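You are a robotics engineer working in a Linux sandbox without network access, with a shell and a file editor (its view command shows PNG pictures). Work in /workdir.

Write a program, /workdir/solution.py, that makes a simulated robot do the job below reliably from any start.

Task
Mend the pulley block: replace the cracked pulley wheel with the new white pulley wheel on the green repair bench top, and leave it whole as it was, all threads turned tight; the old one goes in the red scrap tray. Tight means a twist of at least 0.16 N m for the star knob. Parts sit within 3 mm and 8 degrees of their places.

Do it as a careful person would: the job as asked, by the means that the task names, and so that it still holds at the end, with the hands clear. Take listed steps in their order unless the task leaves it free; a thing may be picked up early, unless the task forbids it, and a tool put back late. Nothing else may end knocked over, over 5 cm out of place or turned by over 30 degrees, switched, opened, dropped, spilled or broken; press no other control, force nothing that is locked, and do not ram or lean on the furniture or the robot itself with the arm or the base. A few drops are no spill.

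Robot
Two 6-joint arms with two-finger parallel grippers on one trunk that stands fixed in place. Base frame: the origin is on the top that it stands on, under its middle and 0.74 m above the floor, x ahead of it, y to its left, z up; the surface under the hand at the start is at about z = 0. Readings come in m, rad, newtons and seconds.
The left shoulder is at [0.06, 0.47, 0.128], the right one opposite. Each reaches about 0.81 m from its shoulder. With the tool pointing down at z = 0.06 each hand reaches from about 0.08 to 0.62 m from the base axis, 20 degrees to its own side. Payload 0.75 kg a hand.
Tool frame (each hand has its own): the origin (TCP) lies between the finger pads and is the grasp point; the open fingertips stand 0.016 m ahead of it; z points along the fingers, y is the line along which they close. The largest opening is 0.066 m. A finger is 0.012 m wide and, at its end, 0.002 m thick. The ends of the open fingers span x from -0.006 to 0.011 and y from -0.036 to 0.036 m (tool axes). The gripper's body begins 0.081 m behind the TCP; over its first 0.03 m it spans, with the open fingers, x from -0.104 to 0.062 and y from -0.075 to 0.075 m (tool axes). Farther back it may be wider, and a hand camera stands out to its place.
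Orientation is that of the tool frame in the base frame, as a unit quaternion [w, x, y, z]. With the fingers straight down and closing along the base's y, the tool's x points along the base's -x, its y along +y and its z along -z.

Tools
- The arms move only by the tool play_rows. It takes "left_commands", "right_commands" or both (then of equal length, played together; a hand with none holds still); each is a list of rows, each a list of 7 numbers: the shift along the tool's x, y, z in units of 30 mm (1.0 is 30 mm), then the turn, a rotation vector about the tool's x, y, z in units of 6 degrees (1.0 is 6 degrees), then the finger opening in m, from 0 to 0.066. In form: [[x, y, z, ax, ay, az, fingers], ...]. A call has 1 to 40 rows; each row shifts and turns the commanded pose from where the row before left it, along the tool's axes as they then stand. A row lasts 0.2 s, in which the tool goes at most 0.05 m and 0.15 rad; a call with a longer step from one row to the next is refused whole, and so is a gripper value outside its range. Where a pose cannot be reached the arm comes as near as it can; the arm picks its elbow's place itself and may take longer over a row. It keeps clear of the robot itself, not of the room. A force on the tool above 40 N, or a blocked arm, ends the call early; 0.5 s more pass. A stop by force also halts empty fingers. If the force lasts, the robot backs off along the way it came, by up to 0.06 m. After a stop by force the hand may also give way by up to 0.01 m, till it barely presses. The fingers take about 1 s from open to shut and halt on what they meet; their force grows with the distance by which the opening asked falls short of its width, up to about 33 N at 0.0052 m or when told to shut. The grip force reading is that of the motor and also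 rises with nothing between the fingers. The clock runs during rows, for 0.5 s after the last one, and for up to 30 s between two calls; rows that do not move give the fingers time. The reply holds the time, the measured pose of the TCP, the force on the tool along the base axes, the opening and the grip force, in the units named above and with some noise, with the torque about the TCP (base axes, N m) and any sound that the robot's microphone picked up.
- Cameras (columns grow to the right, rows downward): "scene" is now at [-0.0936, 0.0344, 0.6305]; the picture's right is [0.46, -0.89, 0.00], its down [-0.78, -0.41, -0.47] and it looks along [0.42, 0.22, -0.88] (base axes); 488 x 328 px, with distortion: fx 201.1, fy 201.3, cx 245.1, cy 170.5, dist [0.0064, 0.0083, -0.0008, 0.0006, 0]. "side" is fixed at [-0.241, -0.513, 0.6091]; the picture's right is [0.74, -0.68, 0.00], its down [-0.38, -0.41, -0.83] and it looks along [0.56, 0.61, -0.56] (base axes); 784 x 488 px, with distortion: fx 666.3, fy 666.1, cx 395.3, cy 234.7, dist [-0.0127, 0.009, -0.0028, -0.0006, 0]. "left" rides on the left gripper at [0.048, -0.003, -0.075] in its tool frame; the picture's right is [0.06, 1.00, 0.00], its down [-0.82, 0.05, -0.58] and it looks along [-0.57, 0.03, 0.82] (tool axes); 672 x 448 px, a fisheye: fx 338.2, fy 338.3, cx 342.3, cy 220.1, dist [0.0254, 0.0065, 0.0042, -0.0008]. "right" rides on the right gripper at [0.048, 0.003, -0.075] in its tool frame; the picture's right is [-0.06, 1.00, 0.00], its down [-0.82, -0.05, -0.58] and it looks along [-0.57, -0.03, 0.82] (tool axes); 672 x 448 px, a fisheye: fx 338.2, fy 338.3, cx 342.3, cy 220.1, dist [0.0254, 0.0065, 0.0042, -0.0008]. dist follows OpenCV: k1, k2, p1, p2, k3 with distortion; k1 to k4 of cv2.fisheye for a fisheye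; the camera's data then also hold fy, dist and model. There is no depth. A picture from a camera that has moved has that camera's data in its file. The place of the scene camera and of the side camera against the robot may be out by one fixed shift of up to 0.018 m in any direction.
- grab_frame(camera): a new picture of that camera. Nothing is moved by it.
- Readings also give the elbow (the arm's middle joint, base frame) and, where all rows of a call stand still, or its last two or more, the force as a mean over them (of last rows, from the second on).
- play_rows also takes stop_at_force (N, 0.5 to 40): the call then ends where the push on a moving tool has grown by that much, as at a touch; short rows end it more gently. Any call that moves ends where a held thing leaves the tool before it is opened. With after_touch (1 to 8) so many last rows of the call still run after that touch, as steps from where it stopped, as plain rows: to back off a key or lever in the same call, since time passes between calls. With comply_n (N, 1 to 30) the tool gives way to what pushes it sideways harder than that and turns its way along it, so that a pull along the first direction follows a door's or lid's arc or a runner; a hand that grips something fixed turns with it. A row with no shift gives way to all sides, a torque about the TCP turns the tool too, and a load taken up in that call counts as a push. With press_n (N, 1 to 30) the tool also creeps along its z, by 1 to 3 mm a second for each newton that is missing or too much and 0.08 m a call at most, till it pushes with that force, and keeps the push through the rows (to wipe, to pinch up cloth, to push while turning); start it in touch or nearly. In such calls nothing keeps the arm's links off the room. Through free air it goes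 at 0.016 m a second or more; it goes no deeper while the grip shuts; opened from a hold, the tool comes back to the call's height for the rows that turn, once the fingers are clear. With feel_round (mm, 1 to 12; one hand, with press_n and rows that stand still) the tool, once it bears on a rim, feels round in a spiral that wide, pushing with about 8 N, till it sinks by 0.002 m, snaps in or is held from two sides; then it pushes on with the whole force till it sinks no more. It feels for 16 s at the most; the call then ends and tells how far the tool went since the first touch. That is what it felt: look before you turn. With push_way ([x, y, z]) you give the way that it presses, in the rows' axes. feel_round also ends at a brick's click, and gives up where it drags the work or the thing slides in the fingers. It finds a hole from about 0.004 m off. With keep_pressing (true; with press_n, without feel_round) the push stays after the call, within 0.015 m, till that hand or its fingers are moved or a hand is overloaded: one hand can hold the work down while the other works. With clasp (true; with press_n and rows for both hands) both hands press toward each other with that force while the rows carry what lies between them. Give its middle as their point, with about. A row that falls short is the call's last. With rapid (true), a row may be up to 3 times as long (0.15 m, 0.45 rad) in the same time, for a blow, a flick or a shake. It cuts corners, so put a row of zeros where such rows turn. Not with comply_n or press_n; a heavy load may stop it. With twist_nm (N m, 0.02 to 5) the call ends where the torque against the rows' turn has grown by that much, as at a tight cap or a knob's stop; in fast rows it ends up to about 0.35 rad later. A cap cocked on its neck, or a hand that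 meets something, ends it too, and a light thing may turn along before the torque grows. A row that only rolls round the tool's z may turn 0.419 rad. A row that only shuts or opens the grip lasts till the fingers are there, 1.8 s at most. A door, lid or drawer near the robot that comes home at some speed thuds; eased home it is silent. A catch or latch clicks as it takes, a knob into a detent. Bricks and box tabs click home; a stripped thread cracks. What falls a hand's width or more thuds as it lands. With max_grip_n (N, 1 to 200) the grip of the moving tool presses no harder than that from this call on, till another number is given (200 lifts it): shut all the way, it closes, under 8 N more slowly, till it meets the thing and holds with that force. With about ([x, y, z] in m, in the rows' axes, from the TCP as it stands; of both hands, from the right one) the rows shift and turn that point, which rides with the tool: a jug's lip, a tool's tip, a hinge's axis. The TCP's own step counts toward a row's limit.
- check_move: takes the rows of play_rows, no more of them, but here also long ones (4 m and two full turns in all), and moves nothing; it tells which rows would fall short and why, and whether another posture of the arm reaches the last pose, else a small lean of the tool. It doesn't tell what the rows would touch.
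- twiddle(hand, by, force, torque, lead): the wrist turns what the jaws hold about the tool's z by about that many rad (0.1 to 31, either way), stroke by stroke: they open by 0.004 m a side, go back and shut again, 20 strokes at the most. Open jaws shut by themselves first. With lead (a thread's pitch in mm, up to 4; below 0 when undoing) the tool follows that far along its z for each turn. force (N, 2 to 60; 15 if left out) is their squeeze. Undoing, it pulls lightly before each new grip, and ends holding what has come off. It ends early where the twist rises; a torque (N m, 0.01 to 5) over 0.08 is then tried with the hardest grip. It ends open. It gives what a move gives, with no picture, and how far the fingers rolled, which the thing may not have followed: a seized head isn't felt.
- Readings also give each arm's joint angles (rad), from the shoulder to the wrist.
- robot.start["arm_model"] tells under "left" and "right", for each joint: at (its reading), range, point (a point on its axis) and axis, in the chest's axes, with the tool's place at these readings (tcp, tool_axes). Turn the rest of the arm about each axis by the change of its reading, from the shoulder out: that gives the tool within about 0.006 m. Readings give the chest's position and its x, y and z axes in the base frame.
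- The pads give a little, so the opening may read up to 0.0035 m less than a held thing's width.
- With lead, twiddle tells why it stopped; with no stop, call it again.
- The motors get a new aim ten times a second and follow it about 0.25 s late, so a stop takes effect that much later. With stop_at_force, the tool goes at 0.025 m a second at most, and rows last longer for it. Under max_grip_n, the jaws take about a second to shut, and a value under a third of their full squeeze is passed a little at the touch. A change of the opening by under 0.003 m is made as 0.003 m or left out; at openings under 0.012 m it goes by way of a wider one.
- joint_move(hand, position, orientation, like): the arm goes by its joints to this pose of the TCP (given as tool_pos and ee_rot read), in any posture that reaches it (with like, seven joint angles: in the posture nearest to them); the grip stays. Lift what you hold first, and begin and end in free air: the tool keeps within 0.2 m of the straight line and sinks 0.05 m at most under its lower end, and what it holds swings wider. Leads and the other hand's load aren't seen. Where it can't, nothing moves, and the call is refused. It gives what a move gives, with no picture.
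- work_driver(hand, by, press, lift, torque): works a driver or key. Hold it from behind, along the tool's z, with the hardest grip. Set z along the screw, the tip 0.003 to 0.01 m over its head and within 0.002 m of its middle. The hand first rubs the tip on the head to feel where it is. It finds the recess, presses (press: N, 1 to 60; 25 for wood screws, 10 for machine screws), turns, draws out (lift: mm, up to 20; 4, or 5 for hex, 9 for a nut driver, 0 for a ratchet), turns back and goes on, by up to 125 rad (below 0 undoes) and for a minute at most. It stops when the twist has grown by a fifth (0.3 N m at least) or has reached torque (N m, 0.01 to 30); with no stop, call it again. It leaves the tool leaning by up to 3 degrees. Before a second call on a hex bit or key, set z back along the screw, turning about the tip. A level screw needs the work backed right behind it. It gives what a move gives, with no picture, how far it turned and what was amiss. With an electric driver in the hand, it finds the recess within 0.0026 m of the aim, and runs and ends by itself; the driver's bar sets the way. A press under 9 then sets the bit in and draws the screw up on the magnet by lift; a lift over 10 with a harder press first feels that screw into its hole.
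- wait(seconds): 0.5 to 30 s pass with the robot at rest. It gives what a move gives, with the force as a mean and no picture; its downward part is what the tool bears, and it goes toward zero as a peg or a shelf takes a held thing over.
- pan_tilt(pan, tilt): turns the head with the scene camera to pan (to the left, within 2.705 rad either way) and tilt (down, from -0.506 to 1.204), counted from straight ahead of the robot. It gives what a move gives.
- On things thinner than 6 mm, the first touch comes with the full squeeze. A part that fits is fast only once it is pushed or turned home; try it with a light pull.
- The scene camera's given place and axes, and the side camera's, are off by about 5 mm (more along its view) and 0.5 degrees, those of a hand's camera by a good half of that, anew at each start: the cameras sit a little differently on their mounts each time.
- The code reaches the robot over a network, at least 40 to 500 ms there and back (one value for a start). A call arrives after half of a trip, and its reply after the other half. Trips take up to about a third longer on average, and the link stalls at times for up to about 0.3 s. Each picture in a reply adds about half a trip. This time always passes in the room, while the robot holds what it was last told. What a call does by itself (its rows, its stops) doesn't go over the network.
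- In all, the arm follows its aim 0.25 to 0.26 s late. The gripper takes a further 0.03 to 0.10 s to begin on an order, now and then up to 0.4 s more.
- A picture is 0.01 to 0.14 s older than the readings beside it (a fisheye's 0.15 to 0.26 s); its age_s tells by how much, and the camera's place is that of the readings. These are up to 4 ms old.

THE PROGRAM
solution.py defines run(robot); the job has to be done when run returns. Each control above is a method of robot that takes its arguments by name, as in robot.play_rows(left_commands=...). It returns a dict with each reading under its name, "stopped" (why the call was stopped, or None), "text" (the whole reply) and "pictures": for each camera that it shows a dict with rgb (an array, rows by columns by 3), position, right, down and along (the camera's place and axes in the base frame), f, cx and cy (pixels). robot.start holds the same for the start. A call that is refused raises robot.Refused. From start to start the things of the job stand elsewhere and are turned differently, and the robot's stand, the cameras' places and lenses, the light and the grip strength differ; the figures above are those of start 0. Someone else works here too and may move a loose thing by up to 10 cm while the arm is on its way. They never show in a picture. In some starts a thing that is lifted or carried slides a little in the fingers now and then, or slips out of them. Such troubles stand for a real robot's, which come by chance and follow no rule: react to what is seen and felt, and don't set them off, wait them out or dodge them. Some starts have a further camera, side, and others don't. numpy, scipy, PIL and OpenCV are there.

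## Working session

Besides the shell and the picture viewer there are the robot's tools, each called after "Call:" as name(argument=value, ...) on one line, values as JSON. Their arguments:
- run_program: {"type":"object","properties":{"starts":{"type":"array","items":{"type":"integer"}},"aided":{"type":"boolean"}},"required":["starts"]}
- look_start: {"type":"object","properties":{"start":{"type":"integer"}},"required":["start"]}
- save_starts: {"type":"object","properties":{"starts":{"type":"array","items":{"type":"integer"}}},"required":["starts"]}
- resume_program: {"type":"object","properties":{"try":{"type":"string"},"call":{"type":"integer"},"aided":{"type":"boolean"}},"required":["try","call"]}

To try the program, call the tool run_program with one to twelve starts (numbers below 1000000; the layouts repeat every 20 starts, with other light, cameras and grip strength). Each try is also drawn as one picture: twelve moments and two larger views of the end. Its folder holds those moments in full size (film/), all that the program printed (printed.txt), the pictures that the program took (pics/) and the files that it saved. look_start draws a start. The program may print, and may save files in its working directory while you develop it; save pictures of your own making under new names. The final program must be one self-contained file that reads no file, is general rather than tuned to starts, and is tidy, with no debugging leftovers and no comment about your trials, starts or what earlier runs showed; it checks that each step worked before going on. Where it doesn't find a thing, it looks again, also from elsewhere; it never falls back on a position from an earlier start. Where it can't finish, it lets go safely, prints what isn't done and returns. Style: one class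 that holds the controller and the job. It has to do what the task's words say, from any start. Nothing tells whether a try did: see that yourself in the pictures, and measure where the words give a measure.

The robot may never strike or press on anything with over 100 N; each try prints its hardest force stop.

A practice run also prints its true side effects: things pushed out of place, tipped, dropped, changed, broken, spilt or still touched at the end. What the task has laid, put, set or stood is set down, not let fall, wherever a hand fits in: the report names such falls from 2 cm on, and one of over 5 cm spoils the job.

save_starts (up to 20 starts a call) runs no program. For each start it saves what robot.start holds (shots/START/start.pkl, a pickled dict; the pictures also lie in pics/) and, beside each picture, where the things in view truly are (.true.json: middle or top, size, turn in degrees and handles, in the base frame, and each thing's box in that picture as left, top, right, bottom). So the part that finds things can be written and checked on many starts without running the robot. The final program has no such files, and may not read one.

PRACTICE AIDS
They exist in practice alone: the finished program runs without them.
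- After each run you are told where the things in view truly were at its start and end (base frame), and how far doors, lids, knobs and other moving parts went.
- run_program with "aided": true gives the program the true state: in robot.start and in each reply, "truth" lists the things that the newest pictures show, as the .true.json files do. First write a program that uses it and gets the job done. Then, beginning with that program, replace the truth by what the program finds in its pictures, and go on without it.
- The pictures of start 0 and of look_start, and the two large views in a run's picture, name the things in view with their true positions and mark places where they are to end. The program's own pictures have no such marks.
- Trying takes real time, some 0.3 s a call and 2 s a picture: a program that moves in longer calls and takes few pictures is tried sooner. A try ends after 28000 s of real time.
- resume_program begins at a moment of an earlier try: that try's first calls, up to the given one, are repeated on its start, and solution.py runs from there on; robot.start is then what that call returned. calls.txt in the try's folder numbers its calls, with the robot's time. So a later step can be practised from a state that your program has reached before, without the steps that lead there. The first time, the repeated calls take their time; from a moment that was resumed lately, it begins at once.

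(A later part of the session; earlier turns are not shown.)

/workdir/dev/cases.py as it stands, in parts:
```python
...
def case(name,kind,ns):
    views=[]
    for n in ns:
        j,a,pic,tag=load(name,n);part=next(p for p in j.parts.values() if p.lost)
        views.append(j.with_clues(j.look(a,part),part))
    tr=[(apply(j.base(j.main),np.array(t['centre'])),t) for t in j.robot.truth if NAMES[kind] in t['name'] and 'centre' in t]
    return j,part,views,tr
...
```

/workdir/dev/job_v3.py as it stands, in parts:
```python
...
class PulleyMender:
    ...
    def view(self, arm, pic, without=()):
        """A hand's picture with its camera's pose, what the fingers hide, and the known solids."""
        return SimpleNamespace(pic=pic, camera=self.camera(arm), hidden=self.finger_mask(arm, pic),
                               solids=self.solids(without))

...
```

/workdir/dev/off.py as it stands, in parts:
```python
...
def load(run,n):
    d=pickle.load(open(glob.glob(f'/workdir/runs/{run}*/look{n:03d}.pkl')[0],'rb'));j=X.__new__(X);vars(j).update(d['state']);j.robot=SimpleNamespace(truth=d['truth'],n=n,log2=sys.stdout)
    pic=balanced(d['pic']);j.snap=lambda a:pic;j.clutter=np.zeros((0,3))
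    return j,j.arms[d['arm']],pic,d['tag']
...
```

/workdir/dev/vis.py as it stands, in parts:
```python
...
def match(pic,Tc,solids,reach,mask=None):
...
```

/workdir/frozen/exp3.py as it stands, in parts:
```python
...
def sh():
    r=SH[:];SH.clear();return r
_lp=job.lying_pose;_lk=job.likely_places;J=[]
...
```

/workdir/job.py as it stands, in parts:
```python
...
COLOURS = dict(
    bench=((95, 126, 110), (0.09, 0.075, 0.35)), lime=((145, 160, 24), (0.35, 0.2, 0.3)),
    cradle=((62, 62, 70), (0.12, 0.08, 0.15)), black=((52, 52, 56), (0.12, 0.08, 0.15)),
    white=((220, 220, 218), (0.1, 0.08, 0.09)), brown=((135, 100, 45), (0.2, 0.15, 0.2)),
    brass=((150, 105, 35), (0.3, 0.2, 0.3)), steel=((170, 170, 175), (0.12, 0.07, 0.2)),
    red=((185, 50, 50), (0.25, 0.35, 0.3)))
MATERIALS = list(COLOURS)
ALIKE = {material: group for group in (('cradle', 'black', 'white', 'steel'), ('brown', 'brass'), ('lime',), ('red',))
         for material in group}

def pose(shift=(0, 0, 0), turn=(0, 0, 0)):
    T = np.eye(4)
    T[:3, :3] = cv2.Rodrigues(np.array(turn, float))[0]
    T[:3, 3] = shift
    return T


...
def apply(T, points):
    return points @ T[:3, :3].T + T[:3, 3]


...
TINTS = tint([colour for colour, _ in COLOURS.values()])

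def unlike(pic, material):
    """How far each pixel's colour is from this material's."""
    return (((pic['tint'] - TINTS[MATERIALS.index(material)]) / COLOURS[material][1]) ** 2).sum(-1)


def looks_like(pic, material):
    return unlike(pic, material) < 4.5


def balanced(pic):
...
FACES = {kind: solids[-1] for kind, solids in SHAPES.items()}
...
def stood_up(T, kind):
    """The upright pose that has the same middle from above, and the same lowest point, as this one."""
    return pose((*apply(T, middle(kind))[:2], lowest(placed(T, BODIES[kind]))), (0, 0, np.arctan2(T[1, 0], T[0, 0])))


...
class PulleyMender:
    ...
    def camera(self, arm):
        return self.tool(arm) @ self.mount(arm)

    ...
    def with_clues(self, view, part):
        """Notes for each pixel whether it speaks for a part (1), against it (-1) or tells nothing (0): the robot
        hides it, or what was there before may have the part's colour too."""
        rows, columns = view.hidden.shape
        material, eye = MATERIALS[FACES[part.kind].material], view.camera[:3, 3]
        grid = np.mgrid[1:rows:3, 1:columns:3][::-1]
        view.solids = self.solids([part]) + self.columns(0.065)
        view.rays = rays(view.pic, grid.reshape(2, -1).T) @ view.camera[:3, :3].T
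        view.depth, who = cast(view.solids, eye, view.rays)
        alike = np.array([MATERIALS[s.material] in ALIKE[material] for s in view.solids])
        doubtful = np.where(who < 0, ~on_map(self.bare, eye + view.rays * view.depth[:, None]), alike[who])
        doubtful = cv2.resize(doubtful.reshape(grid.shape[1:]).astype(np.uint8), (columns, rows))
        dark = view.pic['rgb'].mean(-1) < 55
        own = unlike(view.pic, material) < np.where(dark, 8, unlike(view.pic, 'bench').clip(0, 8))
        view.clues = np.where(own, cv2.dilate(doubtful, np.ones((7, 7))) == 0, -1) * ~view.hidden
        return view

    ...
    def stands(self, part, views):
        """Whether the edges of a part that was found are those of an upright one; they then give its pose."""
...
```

```bash
cd /workdir && python - <<'E'
s=open('job.py').read()
def rep(a,b,n=1):
    global s
    assert s.count(a)==n,(a,s.count(a))
    s=s.replace(a,b)
def cut(a,b,new):
    global s
    i=s.index(a);k=s.index(b,i)
    s=s[:i]+new+s[k:]
rep("brown=((135, 100, 45), (0.2, 0.15, 0.2))","brown=((128, 108, 66), (0.14, 0.11, 0.2))")
rep("brass=((150, 105, 35), (0.3, 0.2, 0.3))","brass=((135, 107, 32), (0.25, 0.15, 0.3))")
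cut("ALIKE = {","\n\ndef pose(","""# The colours that a material may be taken for in light and shade.
GUISES = {**{material: {material} for material in MATERIALS}, 'black': {'black', 'cradle'},
          'cradle': {'black', 'cradle'}, 'white': {'white', 'steel'}, 'steel': {'black', 'cradle', 'steel', 'white'}}
""")
rep('''def unlike(pic, material):
    """How far each pixel's colour is from this material's."""
    return (((pic['tint'] - TINTS[MATERIALS.index(material)]) / COLOURS[material][1]) ** 2).sum(-1)


def looks_like(pic, material):
    return unlike(pic, material) < 4.5
''','''def looks_like(pic, material):
    """The pixels that have this material's colour."""
    return (((pic['tint'] - TINTS[MATERIALS.index(material)]) / COLOURS[material][1]) ** 2).sum(-1) < 4.5
''')
rep("material, eye = MATERIALS[FACES[part.kind].material], view.camera[:3, 3]","guises, eye = GUISES[MATERIALS[FACES[part.kind].material]], view.camera[:3, 3]")
rep("alike = np.array([MATERIALS[s.material] in ALIKE[material] for s in view.solids])","alike = np.array([bool(GUISES[MATERIALS[s.material]] & guises) for s in view.solids])")
cut("        dark = view.pic['rgb']","        view.clues =","""        nearest = norm((view.pic['tint'][:, :, None] - TINTS) / [0.2, 0.1, 0.2], axis=-1).argmin(-1)
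        own = np.isin(MATERIALS, list(guises))[nearest]
""")
open('job.py','w').write(s)
E
cd dev; cat > t_ly.py <<'E'
"""every search of a run: first views -> rank of the true place; close views -> fit"""
from cases import *
from exp3 import _lk,_lp
rows=[]
for d in sorted(glob.glob(f'/workdir/runs/{sys.argv[1]}*')):
    name=os.path.basename(d);looks=sorted(int(f.split('look')[-1][:-4]) for f in glob.glob(d+'/look*.pkl'));L=open(d+'/log.txt').read().split('\n');fresh=False
    for i,l in enumerate(L):
        if ' LOST ' in l or 'tipped' in l or 'dragged' in l: fresh=True
        m=re.match(r'\s*(\d+) places (\d)',l)
        if not m or not fresh: continue
        fresh=False;ns=[n for n in looks if n<=int(m[1])][-int(m[2]):]
        j=load(name,ns[-1])[0];kind=next(p.kind for p in j.parts.values() if p.lost)
        if len(sys.argv)>2 and kind not in sys.argv[2]: continue
        j,part,views,tr=case(name,kind,ns)
        known=[apply(p.T,np.array([0,0,FACES[p.kind].z1/2])) for p in j.parts.values() if p.kind==kind and not p.lost]
        tr=[x for x in tr if all(norm(x[0]-k)>0.02 for k in known)]
        P=_lk(views,kind,part.T[:3,3],0.25,j.bare)
        if not tr: print(name,ns[-1],kind,'no truth',np.round(np.array(P)*1e3).tolist());continue
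        c,t=tr[0];rank=[k for k,p in enumerate(P) if norm((p-c)[:2])<0.02+0.4*FACES[kind].a]
        out=f'{name[-2:]} {ns[-1]} {kind} truth {np.round(c*1e3)} {t["tilt"]} rank {rank} of {len(P)}'
        for k,p in enumerate(P):
            T,o=_lp(views,kind,p);out+=f' | {o:.2f}'
            if k in rank[:1]:
                part.T=T;sh();st=PulleyMender.stands(j,part,views);out+=f' tilt {np.degrees(np.arccos(T[2,2])):.0f} z {1e3*stood_up(T,kind)[2,3]:.0f} {st} {sh()}'
        print(out,flush=True)
E
time python t_ly.py 025
```

```text
73 58 knob truth [ 2. 13. 77.] 0 rank [0] of 3 | 0.78 tilt 0 z 60 True [0.83, 0.76, 0.8] | 0.12 | 0.27
73 76 knob truth [-153. -139.   16.] 0 rank [0] of 3 | 0.84 tilt 0 z 0 True [0.91, 0.87, 0.87] | 0.00 | 0.32
73 137 washer truth [11. 24. 76.] 54 rank [0] of 3 | 0.62 tilt 90 z 62 False [0.4, 0.46, 0.34] | 0.37 | 0.00
73 204 washer truth [-233. -136.    7.] 0 rank [0] of 3 | 0.71 tilt 0 z 0 True [0.78, 0.77, 0.87] | 0.36 | 0.38
73 267 cover truth [64. -5.  4.] 0 rank [0] of 1 | 0.92 tilt 0 z 0 True [0.87, 0.82, 0.62]
74 58 knob truth [-69. -69.  15.] 0 rank [0] of 2 | 0.85 tilt 0 z 0 True [0.82, 0.85, 0.92] | 0.16
74 74 knob truth [-213.  135.   16.] 0 rank [0] of 3 | 0.85 tilt 0 z 0 True [0.97, 0.95, 0.93] | 0.46 | 0.00
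74 121 knob truth [-109.  -23.   16.] 0 rank [0] of 2 | 0.78 tilt 0 z 0 True [0.79, 0.53, 0.93] | 0.39
74 169 washer truth [162. 120.   4.] 180 rank [0] of 3 | 0.59 tilt 0 z 0 True [0.69, 0.73, 0.68] | 0.11 | 0.19
025_start74 191 washer no truth [[90.0, 232.0, 4.0], [-0.0, -13.0, 52.0], [167.0, 44.0, 4.0]]
74 224 cover truth [81. 27.  5.] 0 rank [0] of 1 | 0.94 tilt 0 z 0 True [0.76, 0.89, 0.96]
74 248 cover truth [140. 272.   4.] 0 rank [0] of 1 | 0.94 tilt 0 z 0 True [0.7, 0.84, 0.89]
74 354 spacer truth [ -1. -44.  25.] 0 rank [] of 3 | 0.15 | 0.15 | 0.15
74 439 washer truth [-104.  124.    6.] 0 rank [0] of 3 | 0.78 tilt 0 z 0 True [0.88, 0.82, 0.79] | 0.27 | 0.25
74 575 knob truth [-128.   14.   20.] 90 rank [0] of 3 | 0.84 tilt 90 z -0 False [0.16, 0.4, 0.51] | 0.34 | 0.13
74 597 knob truth [-169.  109.   18.] 60 rank [0] of 3 | 0.86 tilt 61 z 0 False [0.48, 0.31, 0.24] | 0.00 | 0.46
74 615 knob truth [-168.  115.   16.] 0 rank [0] of 3 | 0.85 tilt 0 z 0 True [0.91, 0.95, 0.9] | 0.00 | 0.41
75 61 knob truth [-110.  -38.   18.] 60 rank [0] of 2 | 0.86 tilt 61 z 0 False [0.0, 0.35, 0.29] | 0.44
75 84 knob truth [-173. -116.   16.] 0 rank [0] of 3 | 0.83 tilt 0 z 0 True [0.96, 0.93, 0.9] | 0.00 | 0.34
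75 133 knob truth [-82. 166.  16.] 180 rank [0] of 3 | 0.79 tilt 180 z 0 False [0.27, 0.21, 0.33] | 0.71 | 0.17
75 160 knob truth [  7. 309.  18.] 60 rank [0] of 3 | 0.82 tilt 61 z 0 False [0.28, 0.27, 0.31] | 0.41 | 0.31
75 176 knob truth [  6. 285.  16.] 0 rank [0] of 3 | 0.83 tilt 0 z 0 True [0.85, 0.9, 0.95] | 0.39 | 0.32
75 300 knob truth [-123.  -53.   16.] 0 rank [0] of 2 | 0.82 tilt 0 z 0 True [0.94, 0.95, 0.91] | 0.07
75 329 washer truth [-9. 23. 67.] 0 rank [0] of 3 | 0.58 tilt 0 z 64 True [0.74, 0.62, 0.67] | 0.00 | 0.30
75 349 washer truth [-123.  -53.    6.] 0 rank [0] of 3 | 0.70 tilt 0 z 0 True [0.86, 0.84, 0.65] | 0.44 | 0.19
75 397 cover truth [-61. -32.  12.] 4 rank [0] of 1 | 0.90 tilt 0 z 7 False [0.51, 0.56, 0.43]
75 422 cover truth [ 231. -300.    4.] 0 rank [0] of 1 | 0.94 tilt 0 z 0 True [0.7, 0.93, 0.91]
75 522 spacer truth [-149. -161.   14.] 0 rank [1] of 2 | 0.00 | 0.40 tilt 0 z 7 True [0.85, 0.91, 0.97]
76 92 knob truth [ 48. 119.  20.] 90 rank [0] of 2 | 0.78 tilt 90 z 0 False [0.42, 0.29, 0.26] | 0.33
76 114 knob truth [ 42. 266.  18.] 60 rank [0] of 3 | 0.84 tilt 61 z 0 False [0.44, 0.43, 0.35] | 0.48 | 0.37
76 131 knob truth [ 42. 268.  16.] 0 rank [0] of 3 | 0.82 tilt 0 z 0 True [0.86, 0.87, 0.86] | 0.47 | 0.37
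76 163 washer truth [ -1. -16.  68.] 0 rank [0] of 3 | 0.65 tilt 0 z 64 True [0.83, 0.79, 0.88] | 0.38 | 0.25
76 183 washer truth [ -1. -16.  68.] 0 rank [0] of 3 | 0.68 tilt 0 z 64 True [0.84, 0.9, 0.55] | 0.22 | 0.21
76 199 washer truth [ 98. 297.   5.] 0 rank [0] of 3 | 0.75 tilt 0 z 1 True [0.6, 0.77, 0.79] | 0.44 | 0.15
76 245 cover truth [-103.   -4.    6.] 0 rank [0] of 2 | 0.94 tilt 0 z 0 True [0.88, 0.85, 0.58] | 0.84
76 266 cover truth [-104.   -2.    6.] 0 rank [0] of 1 | 0.94 tilt 0 z 0 True [0.6, 0.87, 0.63]
76 301 spacer truth [-54. -12.   6.] 0 rank [] of 0
77 134 washer truth [59. 92.  5.] 0 rank [0] of 3 | 0.71 tilt 0 z 2 True [0.79, 0.86, 0.85] | 0.26 | 0.07
77 168 cover truth [50. -3.  5.] 0 rank [0] of 1 | 0.94 tilt 0 z 0 True [0.85, 0.82, 0.57]
78 120 washer truth [-67. 117.   6.] 0 rank [0] of 3 | 0.74 tilt 0 z 1 True [0.89, 0.77, 0.85] | 0.28 | 0.30
78 156 cover truth [89.  3.  6.] 0 rank [0] of 1 | 0.90 tilt 0 z 0 True [0.61, 0.64, 0.86]
78 188 spacer truth [ -1. -21.  52.] 0 rank [0] of 1 | 0.65 tilt 0 z 44 False [0.5, 0.27, 0.0]
79 59 knob truth [-52. -19.  19.] 90 rank [0] of 3 | 0.82 tilt 90 z 0 False [0.33, 0.44, 0.44] | 0.34 | 0.40
79 81 knob truth [-130.   69.   17.] 60 rank [0] of 3 | 0.79 tilt 61 z 0 False [0.28, 0.26, 0.32] | 0.51 | 0.48
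79 105 knob truth [-163.   60.   20.] 90 rank [0] of 3 | 0.83 tilt 90 z 0 False [0.35, 0.3, 0.26] | 0.48 | 0.38
79 122 knob truth [-155.   68.   18.] 60 rank [0] of 3 | 0.85 tilt 61 z 0 False [0.2, 0.27, 0.31] | 0.51 | 0.48
79 139 knob truth [-152.   76.   16.] 0 rank [0] of 3 | 0.82 tilt 0 z 0 True [0.93, 0.97, 0.89] | 0.51 | 0.47
79 187 knob truth [-113.   42.   15.] 180 rank [0] of 3 | 0.80 tilt 180 z 0 False [0.38, 0.67, 0.36] | 0.38 | 0.40
79 209 knob truth [255. 269.  19.] 90 rank [0] of 3 | 0.80 tilt 90 z 0 False [0.34, 0.32, 0.28] | 0.34 | 0.30
79 227 knob truth [248. 270.  15.] 0 rank [0] of 3 | 0.83 tilt 0 z 0 True [0.7, 0.9, 0.84] | 0.37 | 0.31
79 272 washer truth [ 4. 41. 67.] 0 rank [2] of 3 | 0.30 | 0.29 | 0.65 tilt 16 z 63 False [0.23, 0.26, 0.11]
79 447 cover truth [77.  3.  5.] 0 rank [0] of 1 | 0.94 tilt 0 z 0 True [0.9, 0.85, 0.9]
79 482 washer truth [-19. 137.   5.] 0 rank [0] of 3 | 0.72 tilt 0 z 1 True [0.85, 0.75, 0.77] | 0.39 | 0.35
79 529 washer truth [-149.   17.    6.] 0 rank [0] of 3 | 0.73 tilt 0 z 2 True [0.68, 0.84, 0.91] | 0.32 | 0.24
79 573 knob truth [-159.  159.   16.] 0 rank [0] of 3 | 0.82 tilt 0 z 0 True [0.95, 0.95, 0.85] | 0.43 | 0.53
79 638 knob truth [-75. 108.  15.] 0 rank [0] of 3 | 0.83 tilt 0 z 0 True [0.95, 0.9, 0.81] | 0.40 | 0.44
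80 94 knob truth [-65.  66.  18.] 60 rank [0] of 2 | 0.86 tilt 61 z 0 False [0.51, 0.49, 0.28] | 0.43
80 112 knob truth [ 97. 227.  15.] 0 rank [0] of 3 | 0.82 tilt 0 z 0 True [0.86, 0.88, 0.92] | 0.00 | 0.33
80 260 wheel truth [-77. 208.  11.] 0 rank [0] of 1 | 0.87 tilt 0 z 1 True [0.92, 0.91, 0.94]
80 306 spacer truth [  1. -42.  26.] 0 rank [] of 1 | 0.05
80 377 washer truth [-90.   9.   6.] 0 rank [0] of 3 | 0.71 tilt 0 z 0 True [0.84, 0.86, 0.93] | 0.00 | 0.29
80 416 washer truth [-85. -58.   6.] 0 rank [0] of 3 | 0.73 tilt 0 z 0 True [0.77, 0.87, 0.93] | 0.56 | 0.27
80 453 knob truth [-113.  100.   16.] 0 rank [0] of 3 | 0.84 tilt 0 z 0 True [0.96, 0.91, 0.86] | 0.43 | 0.28
80 518 knob truth [-198.   87.   17.] 0 rank [0] of 3 | 0.84 tilt 0 z 0 True [0.89, 0.87, 0.89] | 0.45 | 0.00
real	2m35.639s
user	2m30.486s
sys	0m5.373s
```

```bash
cd /workdir && ls && wc -l job.py dev/job_v7.py && cat solution.py && sed -n 1,420p job.py
```

```text
__pycache__
dev
frozen
job.py
mont.py
pics
runs
shots
solution.py
start0
view
  1788 job.py
  1543 dev/job_v7.py
  3331 total
import sys; sys.path[:0]=['/workdir/frozen']
import job
sys.path[1:1]=['/workdir/dev']
from drop import *
def run(robot):
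    seed=int(abs(robot.start['left_tool_pos'][0])*1e4)
    j=dsetup(robot);j.persist(j.prepare)
    drops(j,np.flatnonzero(np.random.default_rng(seed+1).random(14)<0.6),seed,0.035,0.085)
"""Mends the pulley block: takes it apart, swaps the cracked wheel and builds it up again.

Lengths are in metres and angles in radians. The world frame is the block's own: its origin lies on the bench
under the block's middle, y runs along the block and z points up. Poses are 4x4 matrices.
"""
from types import SimpleNamespace

import cv2
import numpy as np
from numpy.linalg import inv, norm, solve
from scipy.ndimage import distance_transform_edt, gaussian_filter1d, maximum_filter1d
from scipy.spatial import KDTree
from scipy.spatial.transform import Rotation

JOINTS = [0, 1, 3, 4, 5, 6]
# How far a joint's command lies from its reading while the joint falls, and while it rises.
LEADS = np.array([[-3, -26, -15, -2, -3, -4], [3, -3, -2, 2, 3, 4]]) * 1e-3
OPEN = 0.066
TIP = 0.016
PAD_X = 0.004
AXLE_Y = 0.0431
AXLE_TOP = 0.082
TRAY_FLOOR = 0.004
LOBE = np.pi / 3
STROKE = 5 * LOBE
# The knobs' thread: advance for each radian, and the turn from catching to seating.
LEAD = 0.0015 / (2 * np.pi)
THREAD = 6.05 * 2 * np.pi
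TIGHT = 0.3
# How far the hand can lean just above the bench.
LEAN = 0.61
MAP_CELL, MAP_HALF = 0.006, 0.55
NUDGES = 0.0015 * np.array([(0, 0), (0, 1), (0, -1), (1, 0), (-1, 0)])
# Each material's colour, and how far it strays in yellowness, greenness and log brightness.
COLOURS = dict(
    bench=((95, 126, 110), (0.09, 0.075, 0.35)), lime=((145, 160, 24), (0.35, 0.2, 0.3)),
    cradle=((62, 62, 70), (0.12, 0.08, 0.15)), black=((52, 52, 56), (0.12, 0.08, 0.15)),
    white=((220, 220, 218), (0.1, 0.08, 0.09)), brown=((128, 108, 66), (0.14, 0.11, 0.2)),
    brass=((135, 107, 32), (0.25, 0.15, 0.3)), steel=((170, 170, 175), (0.12, 0.07, 0.2)),
    red=((185, 50, 50), (0.25, 0.35, 0.3)))
MATERIALS = list(COLOURS)
# The colours that a material may be taken for in light and shade.
GUISES = {**{material: {material} for material in MATERIALS}, 'black': {'black', 'cradle'},
          'cradle': {'black', 'cradle'}, 'white': {'white', 'steel'}, 'steel': {'black', 'cradle', 'steel', 'white'}}


def pose(shift=(0, 0, 0), turn=(0, 0, 0)):
    T = np.eye(4)
    T[:3, :3] = cv2.Rodrigues(np.array(turn, float))[0]
    T[:3, 3] = shift
    return T


def twist(T):
    return np.r_[T[:3, 3], Rotation.from_matrix(T[:3, :3]).as_rotvec()]


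def apply(T, points):
    return points @ T[:3, :3].T + T[:3, 3]


def downward(place, yaw):
    """Pose of a tool that points straight down."""
    return pose(place, (0, 0, yaw)) @ np.diag([-1.0, 1, -1, 1])


def raised(T, height):
    return pose((0, 0, height)) @ T


def heading(T):
    """Yaw of a part, or of a tool that points down."""
    return np.arctan2(-T[0, 1], T[1, 1])


def gap(A, B):
    """Shift and turn, along the world's axes, that take pose B to pose A."""
    return np.r_[A[:3, 3] - B[:3, 3], Rotation.from_matrix(A[:3, :3] @ B[:3, :3].T).as_rotvec()]


def jacobian(f, x, step=1e-6):
    r = f(x)
    return r, np.array([(f(x + e) - r) / step for e in np.eye(len(x)) * step]).T


def camera_pose(pic):
    T = pose(pic['position'])
    T[:3, :3] = Rotation.from_matrix(np.array([pic['right'], pic['down'], pic['along']]).T).as_matrix()
    return T


def project(pic, P):
    """Pixels of points given in the camera's frame."""
    d = pic['dist']
    if pic['model'] == 'fisheye':
        r = np.hypot(P[..., 0], P[..., 1]) + 1e-12
        t = np.arctan2(r, P[..., 2])
        t2 = t * t
        s = t * (1 + t2 * (d[0] + t2 * (d[1] + t2 * (d[2] + t2 * d[3])))) / r
        x, y = P[..., 0] * s, P[..., 1] * s
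    else:
        a, b = P[..., 0] / P[..., 2], P[..., 1] / P[..., 2]
        r2 = a * a + b * b
        s = 1 + r2 * (d[0] + r2 * (d[1] + r2 * d[4]))
        x = a * s + 2 * d[2] * a * b + d[3] * (r2 + 2 * a * a)
        y = b * s + d[2] * (r2 + 2 * b * b) + 2 * d[3] * a * b
    return np.stack([pic['f'] * x + pic['cx'], pic['fy'] * y + pic['cy']], -1)


def rays(pic, pixels):
    """Unit rays, in the camera's frame, through these pixels."""
    K = np.array([[pic['f'], 0, pic['cx']], [0, pic['fy'], pic['cy']], [0, 0, 1]])
    undo = cv2.fisheye.undistortPoints if pic['model'] == 'fisheye' else cv2.undistortPoints
    xy = undo(np.asarray(pixels, float).reshape(-1, 1, 2), K, np.array(pic['dist'], float)).reshape(-1, 2)
    D = np.c_[xy, np.ones(len(xy))]
    return D / norm(D, axis=1)[:, None]


def sample(image, pixels):
    grid = pixels.reshape(len(pixels), -1, 2).astype(np.float32)
    values = cv2.remap(image, grid, None, cv2.INTER_LINEAR, borderMode=cv2.BORDER_REPLICATE)
    return values.reshape(*pixels.shape[:-1], -1)


def tint(rgb):
    """Colour as yellowness, greenness and log brightness."""
    rgb = np.asarray(rgb, np.float32)
    level = rgb.mean(-1) + 20
    return np.stack([(rgb[..., 1] - rgb[..., 2]) / level, (rgb[..., 1] - rgb[..., 0]) / level,
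                     0.35 * np.log(level)], -1)


TINTS = tint([colour for colour, _ in COLOURS.values()])


def looks_like(pic, material):
    """The pixels that have this material's colour."""
    return (((pic['tint'] - TINTS[MATERIALS.index(material)]) / COLOURS[material][1]) ** 2).sum(-1) < 4.5


def balanced(pic):
    """The picture with its colour cast and exposure evened out on the bench's green."""
    rgb = pic['rgb'].astype(np.float32)
    green = (abs(tint(cv2.blur(rgb, (3, 3)))[..., :2] - [0.12, 0.27]) < [0.2, 0.14]).all(-1)
    if green.mean() > 0.03:
        rgb *= COLOURS['bench'][0] / np.median(rgb[green], 0)
    smooth = cv2.GaussianBlur(np.sqrt(rgb), (0, 0), 1.3)
    slopes = np.dstack([cv2.Sobel(smooth, -1, 1, 0, scale=1 / 8), cv2.Sobel(smooth, -1, 0, 1, scale=1 / 8)])
    return dict(pic, rgb=rgb, tint=tint(cv2.GaussianBlur(rgb, (0, 0), 0.7)), slopes=slopes)


def viewed(pic, camera, hidden, solids):
    """A picture with its camera's pose, the pixels that the robot hides, and the solids that stand in the way."""
    return SimpleNamespace(pic=pic, camera=camera, hidden=hidden, solids=solids)


def solid(kind, a, b, z0, z1, material, at=(0, 0, 0), edges=True, hole=0.0, bulge=0.0):
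    """A box of half sides a and b, a cylinder of radius a, or a star whose six lobes stand out from radius a
    by b; from height z0 to z1. A flat one stands for an edge, which may be rounded with the radius bulge."""
    return SimpleNamespace(kind=kind, a=a, b=b, z0=z0, z1=z1, material=MATERIALS.index(material), T=pose(at),
                           edges=edges, hole=hole, bulge=bulge)


def placed(T, solids):
    return [SimpleNamespace(**{**vars(s), 'T': T @ s.T}) for s in solids]


def rings(material, *circles, at=(0, 0, 0)):
    """Round edges, each given by its radius and height."""
    return [solid('cyl', radius, 0, z, z, material, at) for radius, z in circles]


def grown(s, margin):
    return SimpleNamespace(**{**vars(s), 'a': s.a + margin, 'b': s.b + margin * (s.kind == 'box')})


def wheel_shape(material):
    return rings(material, (0.0295, 0.0013), (0.0294, 0.0165), (0.0111, 0.0177), (0.0086, 0.0177)) + [
        solid('cyl', 0.029, 0, 0.0013, 0.0023, material, edges=False),
        solid('cyl', 0.023, 0, 0.002, 0.016, material, edges=False),
        solid('cyl', 0.0292, 0, 0.0155, 0.0164, material, edges=False, hole=0.0125)]


def collar_shape(material, radius):
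    return rings(material, (radius, 0.0003), (radius - 0.0004, 0.008), (0.0061, 0.008)) + [
        solid('cyl', radius - 0.0004, 0, 0, 0.0079, material, edges=False, hole=0.0061)]


SHAPES = dict(
    knob=[*rings('black', (0.0105, 0)), solid('cyl', 0.0105, 0, 0, 0.014, 'black'),
          solid('star', 0.0195, 0.0013, 0.0202, 0.0202, 'black', bulge=0.0105),
          solid('star', 0.0169, 0.0013, 0.0272, 0.0272, 'black'),
          solid('star', 0.0165, 0.0013, 0.014, 0.027, 'black', edges=False),
          solid('star', 0.0188, 0.0013, 0.0182, 0.0212, 'black', edges=False)],
    cover=[solid('cyl', 0.0061, 0, 0.008, 0.008, 'lime', (x, 0, 0)) for x in (-AXLE_Y, AXLE_Y)]
    + [solid('box', 0.09, 0.016, 0.0002, 0.008, 'lime')],
    washer=collar_shape('steel', 0.013), spacer=collar_shape('brass', 0.01),
    wheel=wheel_shape('white'), cracked=wheel_shape('brown'),
    tray=[solid('box', 0.0625, 0.0625, 0.032, 0.032, 'red'),
          solid('box', 0.06, 0.06, 0, TRAY_FLOOR, 'red', edges=False)]
    + [solid('box', a, b, 0, 0.0318, 'red', (x, y, 0), False) for k in (-0.061, 0.061)
       for a, b, x, y in ((0.0015, 0.0625, k, 0), (0.0625, 0.0015, 0, k))],
    plate=[solid('box', 0.0179, 0.0899, 0.018, 0.0196, 'lime')])
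CRADLE = [solid('box', 0.0302, 0.1022, 0, 0.0116, 'cradle'), solid('box', 0.0265, 0.0985, 0.0116, 0.018, 'cradle')]
for _end in (-1, 1):
    CRADLE += [solid('box', 0.0112, 0.0093, 0, 0.0047, 'cradle', (0, 0.115 * _end, 0)),
               solid('cyl', 0.0045, 0, 0.0047, 0.006, 'white', (0, 0.115 * _end, 0), False)]
    SHAPES['plate'] += [solid('cyl', 0.004, 0, 0.02, 0.054, 'steel', (0, 0.081 * _end, 0), False),
                        solid('cyl', 0.01, 0, 0.02, 0.028, 'brass', (0, AXLE_Y * _end, 0), False),
                        solid('cyl', 0.0049, 0, 0.028, 0.081, 'steel', (0, AXLE_Y * _end, 0)),
                        *rings('steel', (0.0041, AXLE_TOP), (0.005, 0.0811), at=(0, AXLE_Y * _end, 0))]
FACES = {kind: solids[-1] for kind, solids in SHAPES.items()}
FACES['knob'] = solid('star', 0.019, 0.0013, 0, 0.026, 'black')
FACES['tray'] = solid('box', 0.0625, 0.0625, 0, 0.026, 'red')
# Plain bodies for the parts' silhouettes from any side; the last solid of each is the widest.
BODIES = {kind: [SimpleNamespace(**{**vars(face), 'z0': 0, 'hole': 0})] for kind, face in FACES.items()}
BODIES['knob'] = [solid('cyl', radius, 0, z0, z1, 'black')
                  for radius, z0, z1 in ((0.0105, 0, 0.014), (0.0175, 0.014, 0.027), (0.0197, 0.0165, 0.024))]
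# The tilts, in degrees, at which a part comes to rest on a level face.
RESTS = {**dict.fromkeys(FACES, (0, 90)), 'knob': (0, 61, 90, 180), 'tray': (0,)}
FINGERTIPS = [solid('box', 0.0052, OPEN / 2, TIP, TIP, 'black', (PAD_X, 0, 0))]
YAW_SEARCH = dict(knob=(LOBE / 2, 0.075), cover=(0.06, 0.012), tray=(0.06, 0.02))


def grip_on(opening, width, height=0.018, offset=PAD_X, symmetry=np.pi / 12):
    """How a part is taken: across its own y, the TCP this high over its foot and this far off its axis."""
    return SimpleNamespace(opening=opening, width=width, symmetry=symmetry,
                           tool=downward((0, 0, height), 0) @ pose((-offset, 0, 0)))


GRIPS = dict(knob=grip_on(0.05, 0.0347, 0.024, 0, np.pi / 3), washer=grip_on(0.042, 0.0252, 0.0185),
             cover=grip_on(0.048, 0.0312, symmetry=np.pi), spacer=grip_on(0.036, 0.0192),
             wheel=grip_on(OPEN, 0.0562), cracked=grip_on(OPEN, 0.0562))


def cast(solids, origin, D):
    """Distance to, and index of, the first solid on each ray; index -1 is the bench."""
    with np.errstate(all='ignore'):
        best = np.where(D[:, 2] < 0, -origin[2] / D[:, 2], 9.0)
        who = np.full(len(D), -1)
        for i, s in enumerate(solids):
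            o, d = (origin - s.T[:3, 3]) @ s.T[:3, :3], D @ s.T[:3, :3]
            slabs = [(2, s.z0, s.z1)] + ([(0, -s.a, s.a), (1, -s.b, s.b)] if s.kind == 'box' else [])
            near, far = -np.inf, np.inf
            for k, low, high in slabs:
                t0, t1 = (low - o[k]) / d[:, k], (high - o[k]) / d[:, k]
                near, far = np.maximum(near, np.minimum(t0, t1)), np.minimum(far, np.maximum(t0, t1))
            if s.kind == 'star':
                levels = (np.linspace(s.z0, s.z1, 4)[:, None] - o[2]) / d[:, 2]
                near = np.where(covers(s, o + levels[..., None] * d), levels, np.inf).min(0)
                far = near + 1e-4
            elif s.kind == 'cyl':
                A, B = d[:, 0] ** 2 + d[:, 1] ** 2, d[:, :2] @ o[:2]
                root = np.sqrt(B * B - A * (o[:2] @ o[:2] - s.a ** 2))
                near, far = np.maximum(near, (-B - root) / A), np.minimum(far, (-B + root) / A)
            hit = (near < far) & (near > 0) & (near < best)
            best = np.where(hit, near, best)
            who[hit] = i
    return best, who


def shadow(pic, camera, solids):
    """The pixels that these solids cover."""
    rows, columns = pic['rgb'].shape[:2]
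    grid = np.mgrid[1.5:rows:4, 1.5:columns:4][::-1]
    who = cast(solids, camera[:3, 3], rays(pic, grid.reshape(2, -1).T) @ camera[:3, :3].T)[1]
    return np.kron(who.reshape(grid.shape[1:]) >= 0, np.ones((4, 4), bool))[:rows, :columns]


def outline(s, eye, step=0.0015):
    """Points on a solid's edges as seen from the eye, and the edges' directions there: a box's twelve edges
    but the short ones, the rim of a flat round solid, or the two sides of a tall one."""
    o = (eye - s.T[:3, 3]) @ s.T[:3, :3]
    if s.kind != 'box' and s.z0 == s.z1:
        angle = np.linspace(0, 2 * np.pi, max(30, int(6.28 * s.a / step)), endpoint=False)
        slope = np.arctan((s.a - o[0] * np.cos(angle) - o[1] * np.sin(angle)) / (o[2] - s.z1)).clip(-0.7, 0.7)
        radius, z = s.a + s.bulge * (np.cos(slope) - 1), s.z1 + s.bulge * np.sin(slope)
        rim, ahead = (np.c_[(radius + s.b * np.cos(6 * t))[:, None] * np.c_[np.cos(t), np.sin(t)], z]
                      for t in (angle, angle + 1e-4))
        return apply(s.T, rim), (ahead - rim) / norm(ahead - rim, axis=1)[:, None] @ s.T[:3, :3].T
    if s.kind == 'box':
        corners = np.array([(-1, -1), (1, -1), (1, 1), (-1, 1)]) * [s.a, s.b]
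        lines = [((*corners[k - 1], z), (*corners[k], z)) for k in range(4) for z in {s.z0, s.z1}]
    else:
        sides = np.arctan2(o[1], o[0]) + np.array([-1, 1]) * np.arccos(min(s.a / np.hypot(*o[:2]), 1))
        corners, lines = s.a * np.c_[np.cos(sides), np.sin(sides)], []
    lines += [((*c, s.z0), (*c, s.z1)) for c in corners if s.z1 - s.z0 > 0.005]
    points, tangents = [], []
    for start, end in np.array(lines):
        length = norm(end - start)
        along = np.linspace(0.002, length - 0.002, max(2, int(length / (1.3 * step))))[:, None]
        points.append(start + along * (end - start) / length)
        tangents.append(np.tile((end - start) / length, (len(along), 1)))
    return apply(s.T, np.vstack(points)), np.vstack(tangents) @ s.T[:3, :3].T


def normals(pic, camera, points, tangents):
    """Pixels of edge points, and the edges' normals in the picture."""
    into = inv(camera)
    pixels = project(pic, apply(into, points))
    along = project(pic, apply(into, points + 1e-4 * tangents)) - pixels
    return pixels, along[:, ::-1] * [1, -1] / (norm(along, axis=1)[:, None] + 1e-12)


def profiles(pic, pixels, normal, offsets):
    """The picture's colours across edge points."""
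    across = pixels[:, None, None] + offsets[None, :, None, None] * normal[:, None, None]
    along = np.array([-1.5, 0, 1.5])[None, None, :, None] * (normal[:, ::-1] * [1, -1])[:, None, None]
    return sample(pic['rgb'].astype(np.float32), across + along).mean(2)


def refine_edge(colours, offsets, index):
    """Offset of the steepest colour step near each index, and whether there is one."""
    row = np.arange(len(index))
    step = colours[row, index + 5] - colours[row, index - 5]
    slope = gaussian_filter1d(np.einsum('nsk,nk->ns', colours, step), 1.5, axis=1, order=1)
    peak = np.where(abs(np.arange(len(offsets)) - index[:, None]) <= 4, slope, -1e9).argmax(1)
    a, b, c = slope[row, peak - 1], slope[row, peak], slope[row, peak + 1]
    return offsets[peak] + 0.25 * (a - c) / np.minimum(a - 2 * b + c, -1e-6), (b >= a) & (b >= c)


def match_edges(pic, camera, solids, wanted, reach, hidden):
    """Finds in the picture the visible edges of the solids with the wanted indices."""
    eye = camera[:3, 3]
    found = [(*outline(solids[i], eye), i) for i in wanted if solids[i].edges]
    points, tangents = np.vstack([f[0] for f in found]), np.vstack([f[1] for f in found])
    owner = np.concatenate([np.full(len(f[0]), f[2]) for f in found])
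    pixels, normal = normals(pic, camera, points, tangents)
    keep = inside(pixels, hidden)
    if keep.sum() < 8:
        return None
    points, owner, pixels, normal = points[keep], owner[keep], pixels[keep], normal[keep]
    beside = pixels + np.array([-2.5, -0.3, 0.3, 2.5])[:, None, None] * normal
    depth, who = (v.reshape(4, -1) for v in cast(solids, eye, rays(pic, beside) @ camera[:3, :3].T))
    material = np.array([s.material for s in solids] + [0])[who]
    distance = norm(points - eye, axis=1)
    keep = ((who[1:3] == owner) & (abs(depth[1:3] - distance) < 0.003)).any(0) & (depth[1:3].min(0) > distance - 0.003)
    keep &= (material[0] == material[1]) & (material[1] != material[2]) & (material[2] == material[3])
    if keep.sum() < 8:
        return None
    points, pixels, normal = points[keep], pixels[keep], normal[keep]
    before, after = TINTS[material[1, keep]][:, None], TINTS[material[2, keep]][:, None]
    offsets = np.arange(-reach - 4, reach + 4.01, 0.5)
    colours = profiles(pic, pixels, normal, offsets)
    tints, step = tint(colours), after - before
    rise = 7 * gaussian_filter1d((tints * step).sum(2) / (step * step).sum(2), 2.0, axis=1, order=1)
    odd = sum(norm((np.roll(tints, k, 1) - t) * [1, 1, 0.5], axis=2) for k, t in ((6, before), (-6, after)))
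    score = np.minimum(rise, 0.8) * np.exp(-0.5 * (offsets / (reach + 1)) ** 2 - (odd / 0.9) ** 2) + 1e-3 * rise
    score[:, :8] = score[:, -8:] = -1
    offset, good = refine_edge(colours, offsets, score.argmax(1))
    good &= score.max(1) > 0.12
    return SimpleNamespace(points=points[good], normal=normal[good], tried=len(points),
                           pixels=(pixels + offset[:, None] * normal)[good])


def misfit(pic, camera, points, edges):
    return ((project(pic, apply(inv(camera), points)) - edges.pixels) * edges.normal).sum(1)


def robust_step(residuals, x, prior, scale):
    """Gauss-Newton steps on edge residuals; gives the parameters, their information and the residuals."""
    for _ in range(4):
        r, J = jacobian(residuals, x)
        weight = 1.3 / (1 + (r / scale) ** 2)
        information = J.T @ (J * weight[:, None])
        x = x - solve(information + prior, J.T @ (weight * r) + prior @ x)
    return x, information, residuals(x)


def inside(pixels, hidden):
    """Which pixels lie in the picture and are not hidden."""
    size = np.array(hidden.shape[::-1])
    column, row = np.moveaxis(pixels.clip(0, size - 1).astype(int), -1, 0)
    return ((pixels > 4) & (pixels < size - 5)).all(-1) & ~hidden[row, column]


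def rims(own, others, eye):
    """The points on the edges of these solids that the eye can see, and the edges' directions there."""
    points, tangents = map(np.vstack, zip(*(outline(s, eye) for s in own if s.edges)))
    distance = norm(points - eye, axis=1)
    seen = cast(own + others, eye, (points - eye) / distance[:, None])[0] > distance - 0.0008
    return points[seen], tangents[seen]


def edge_scores(view, solids, T, poses):
    """How much of their outline the solids show in the picture at each of these poses near T."""
    points, tangents = rims(solids, placed(inv(T), view.solids), apply(inv(T), view.camera[:3, 3]))
    if len(points) < 10:
        return np.zeros(len(poses))
    step = 1 + len(points) // 120
    into = inv(view.camera) @ poses
    pixels, ahead = (project(view.pic, np.einsum('gjk,nk->gnj', into[:, :3, :3], p[::step]) + into[:, None, :3, 3])
                     for p in (points, points + 1e-4 * tangents))
    along = (ahead - pixels) / (norm(ahead - pixels, axis=-1, keepdims=True) + 1e-12)
    slopes = np.stack([sample(view.pic['slopes'][..., k:k + 3], pixels) for k in (0, 3)], -1)
    across, lengthwise = (norm(np.einsum('gnck,gnk->gnc', slopes, way), axis=-1)
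                          for way in (along[..., ::-1] * [1, -1], along))
    strength = np.tanh(((across - 1.5 * lengthwise) / 0.6).clip(0))
    return np.where(inside(pixels, view.hidden), strength, 0.2).mean(1)


def match_rims(view, own, reach):
    """Finds, for each visible edge point of these solids, the strongest colour step near it."""
    points, tangents = rims(own, view.solids, view.camera[:3, 3])
    pixels, normal = normals(view.pic, view.camera, points, tangents)
    keep = inside(pixels, view.hidden)
    if keep.sum() < 10:
        return None
    points, pixels, normal = points[keep], pixels[keep], normal[keep]
    offsets = np.arange(-reach - 4, reach + 4.01, 0.5)
    colours = profiles(view.pic, pixels, normal, offsets)
    slope = 2 * norm(gaussian_filter1d(np.sqrt(colours), 1.5, axis=1, order=1), axis=2)
    score = (slope * np.exp(-0.5 * (offsets / reach) ** 2))[:, 8:-8]
    offset, good = refine_edge(colours, offsets, score.argmax(1) + 8)
    good &= score.max(1) > 0.3
    return SimpleNamespace(points=points[good], normal=normal[good], tried=len(points),
                           pixels=(pixels + offset[:, None] * normal)[good])


def coloured(view, material, radius, centre):
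```

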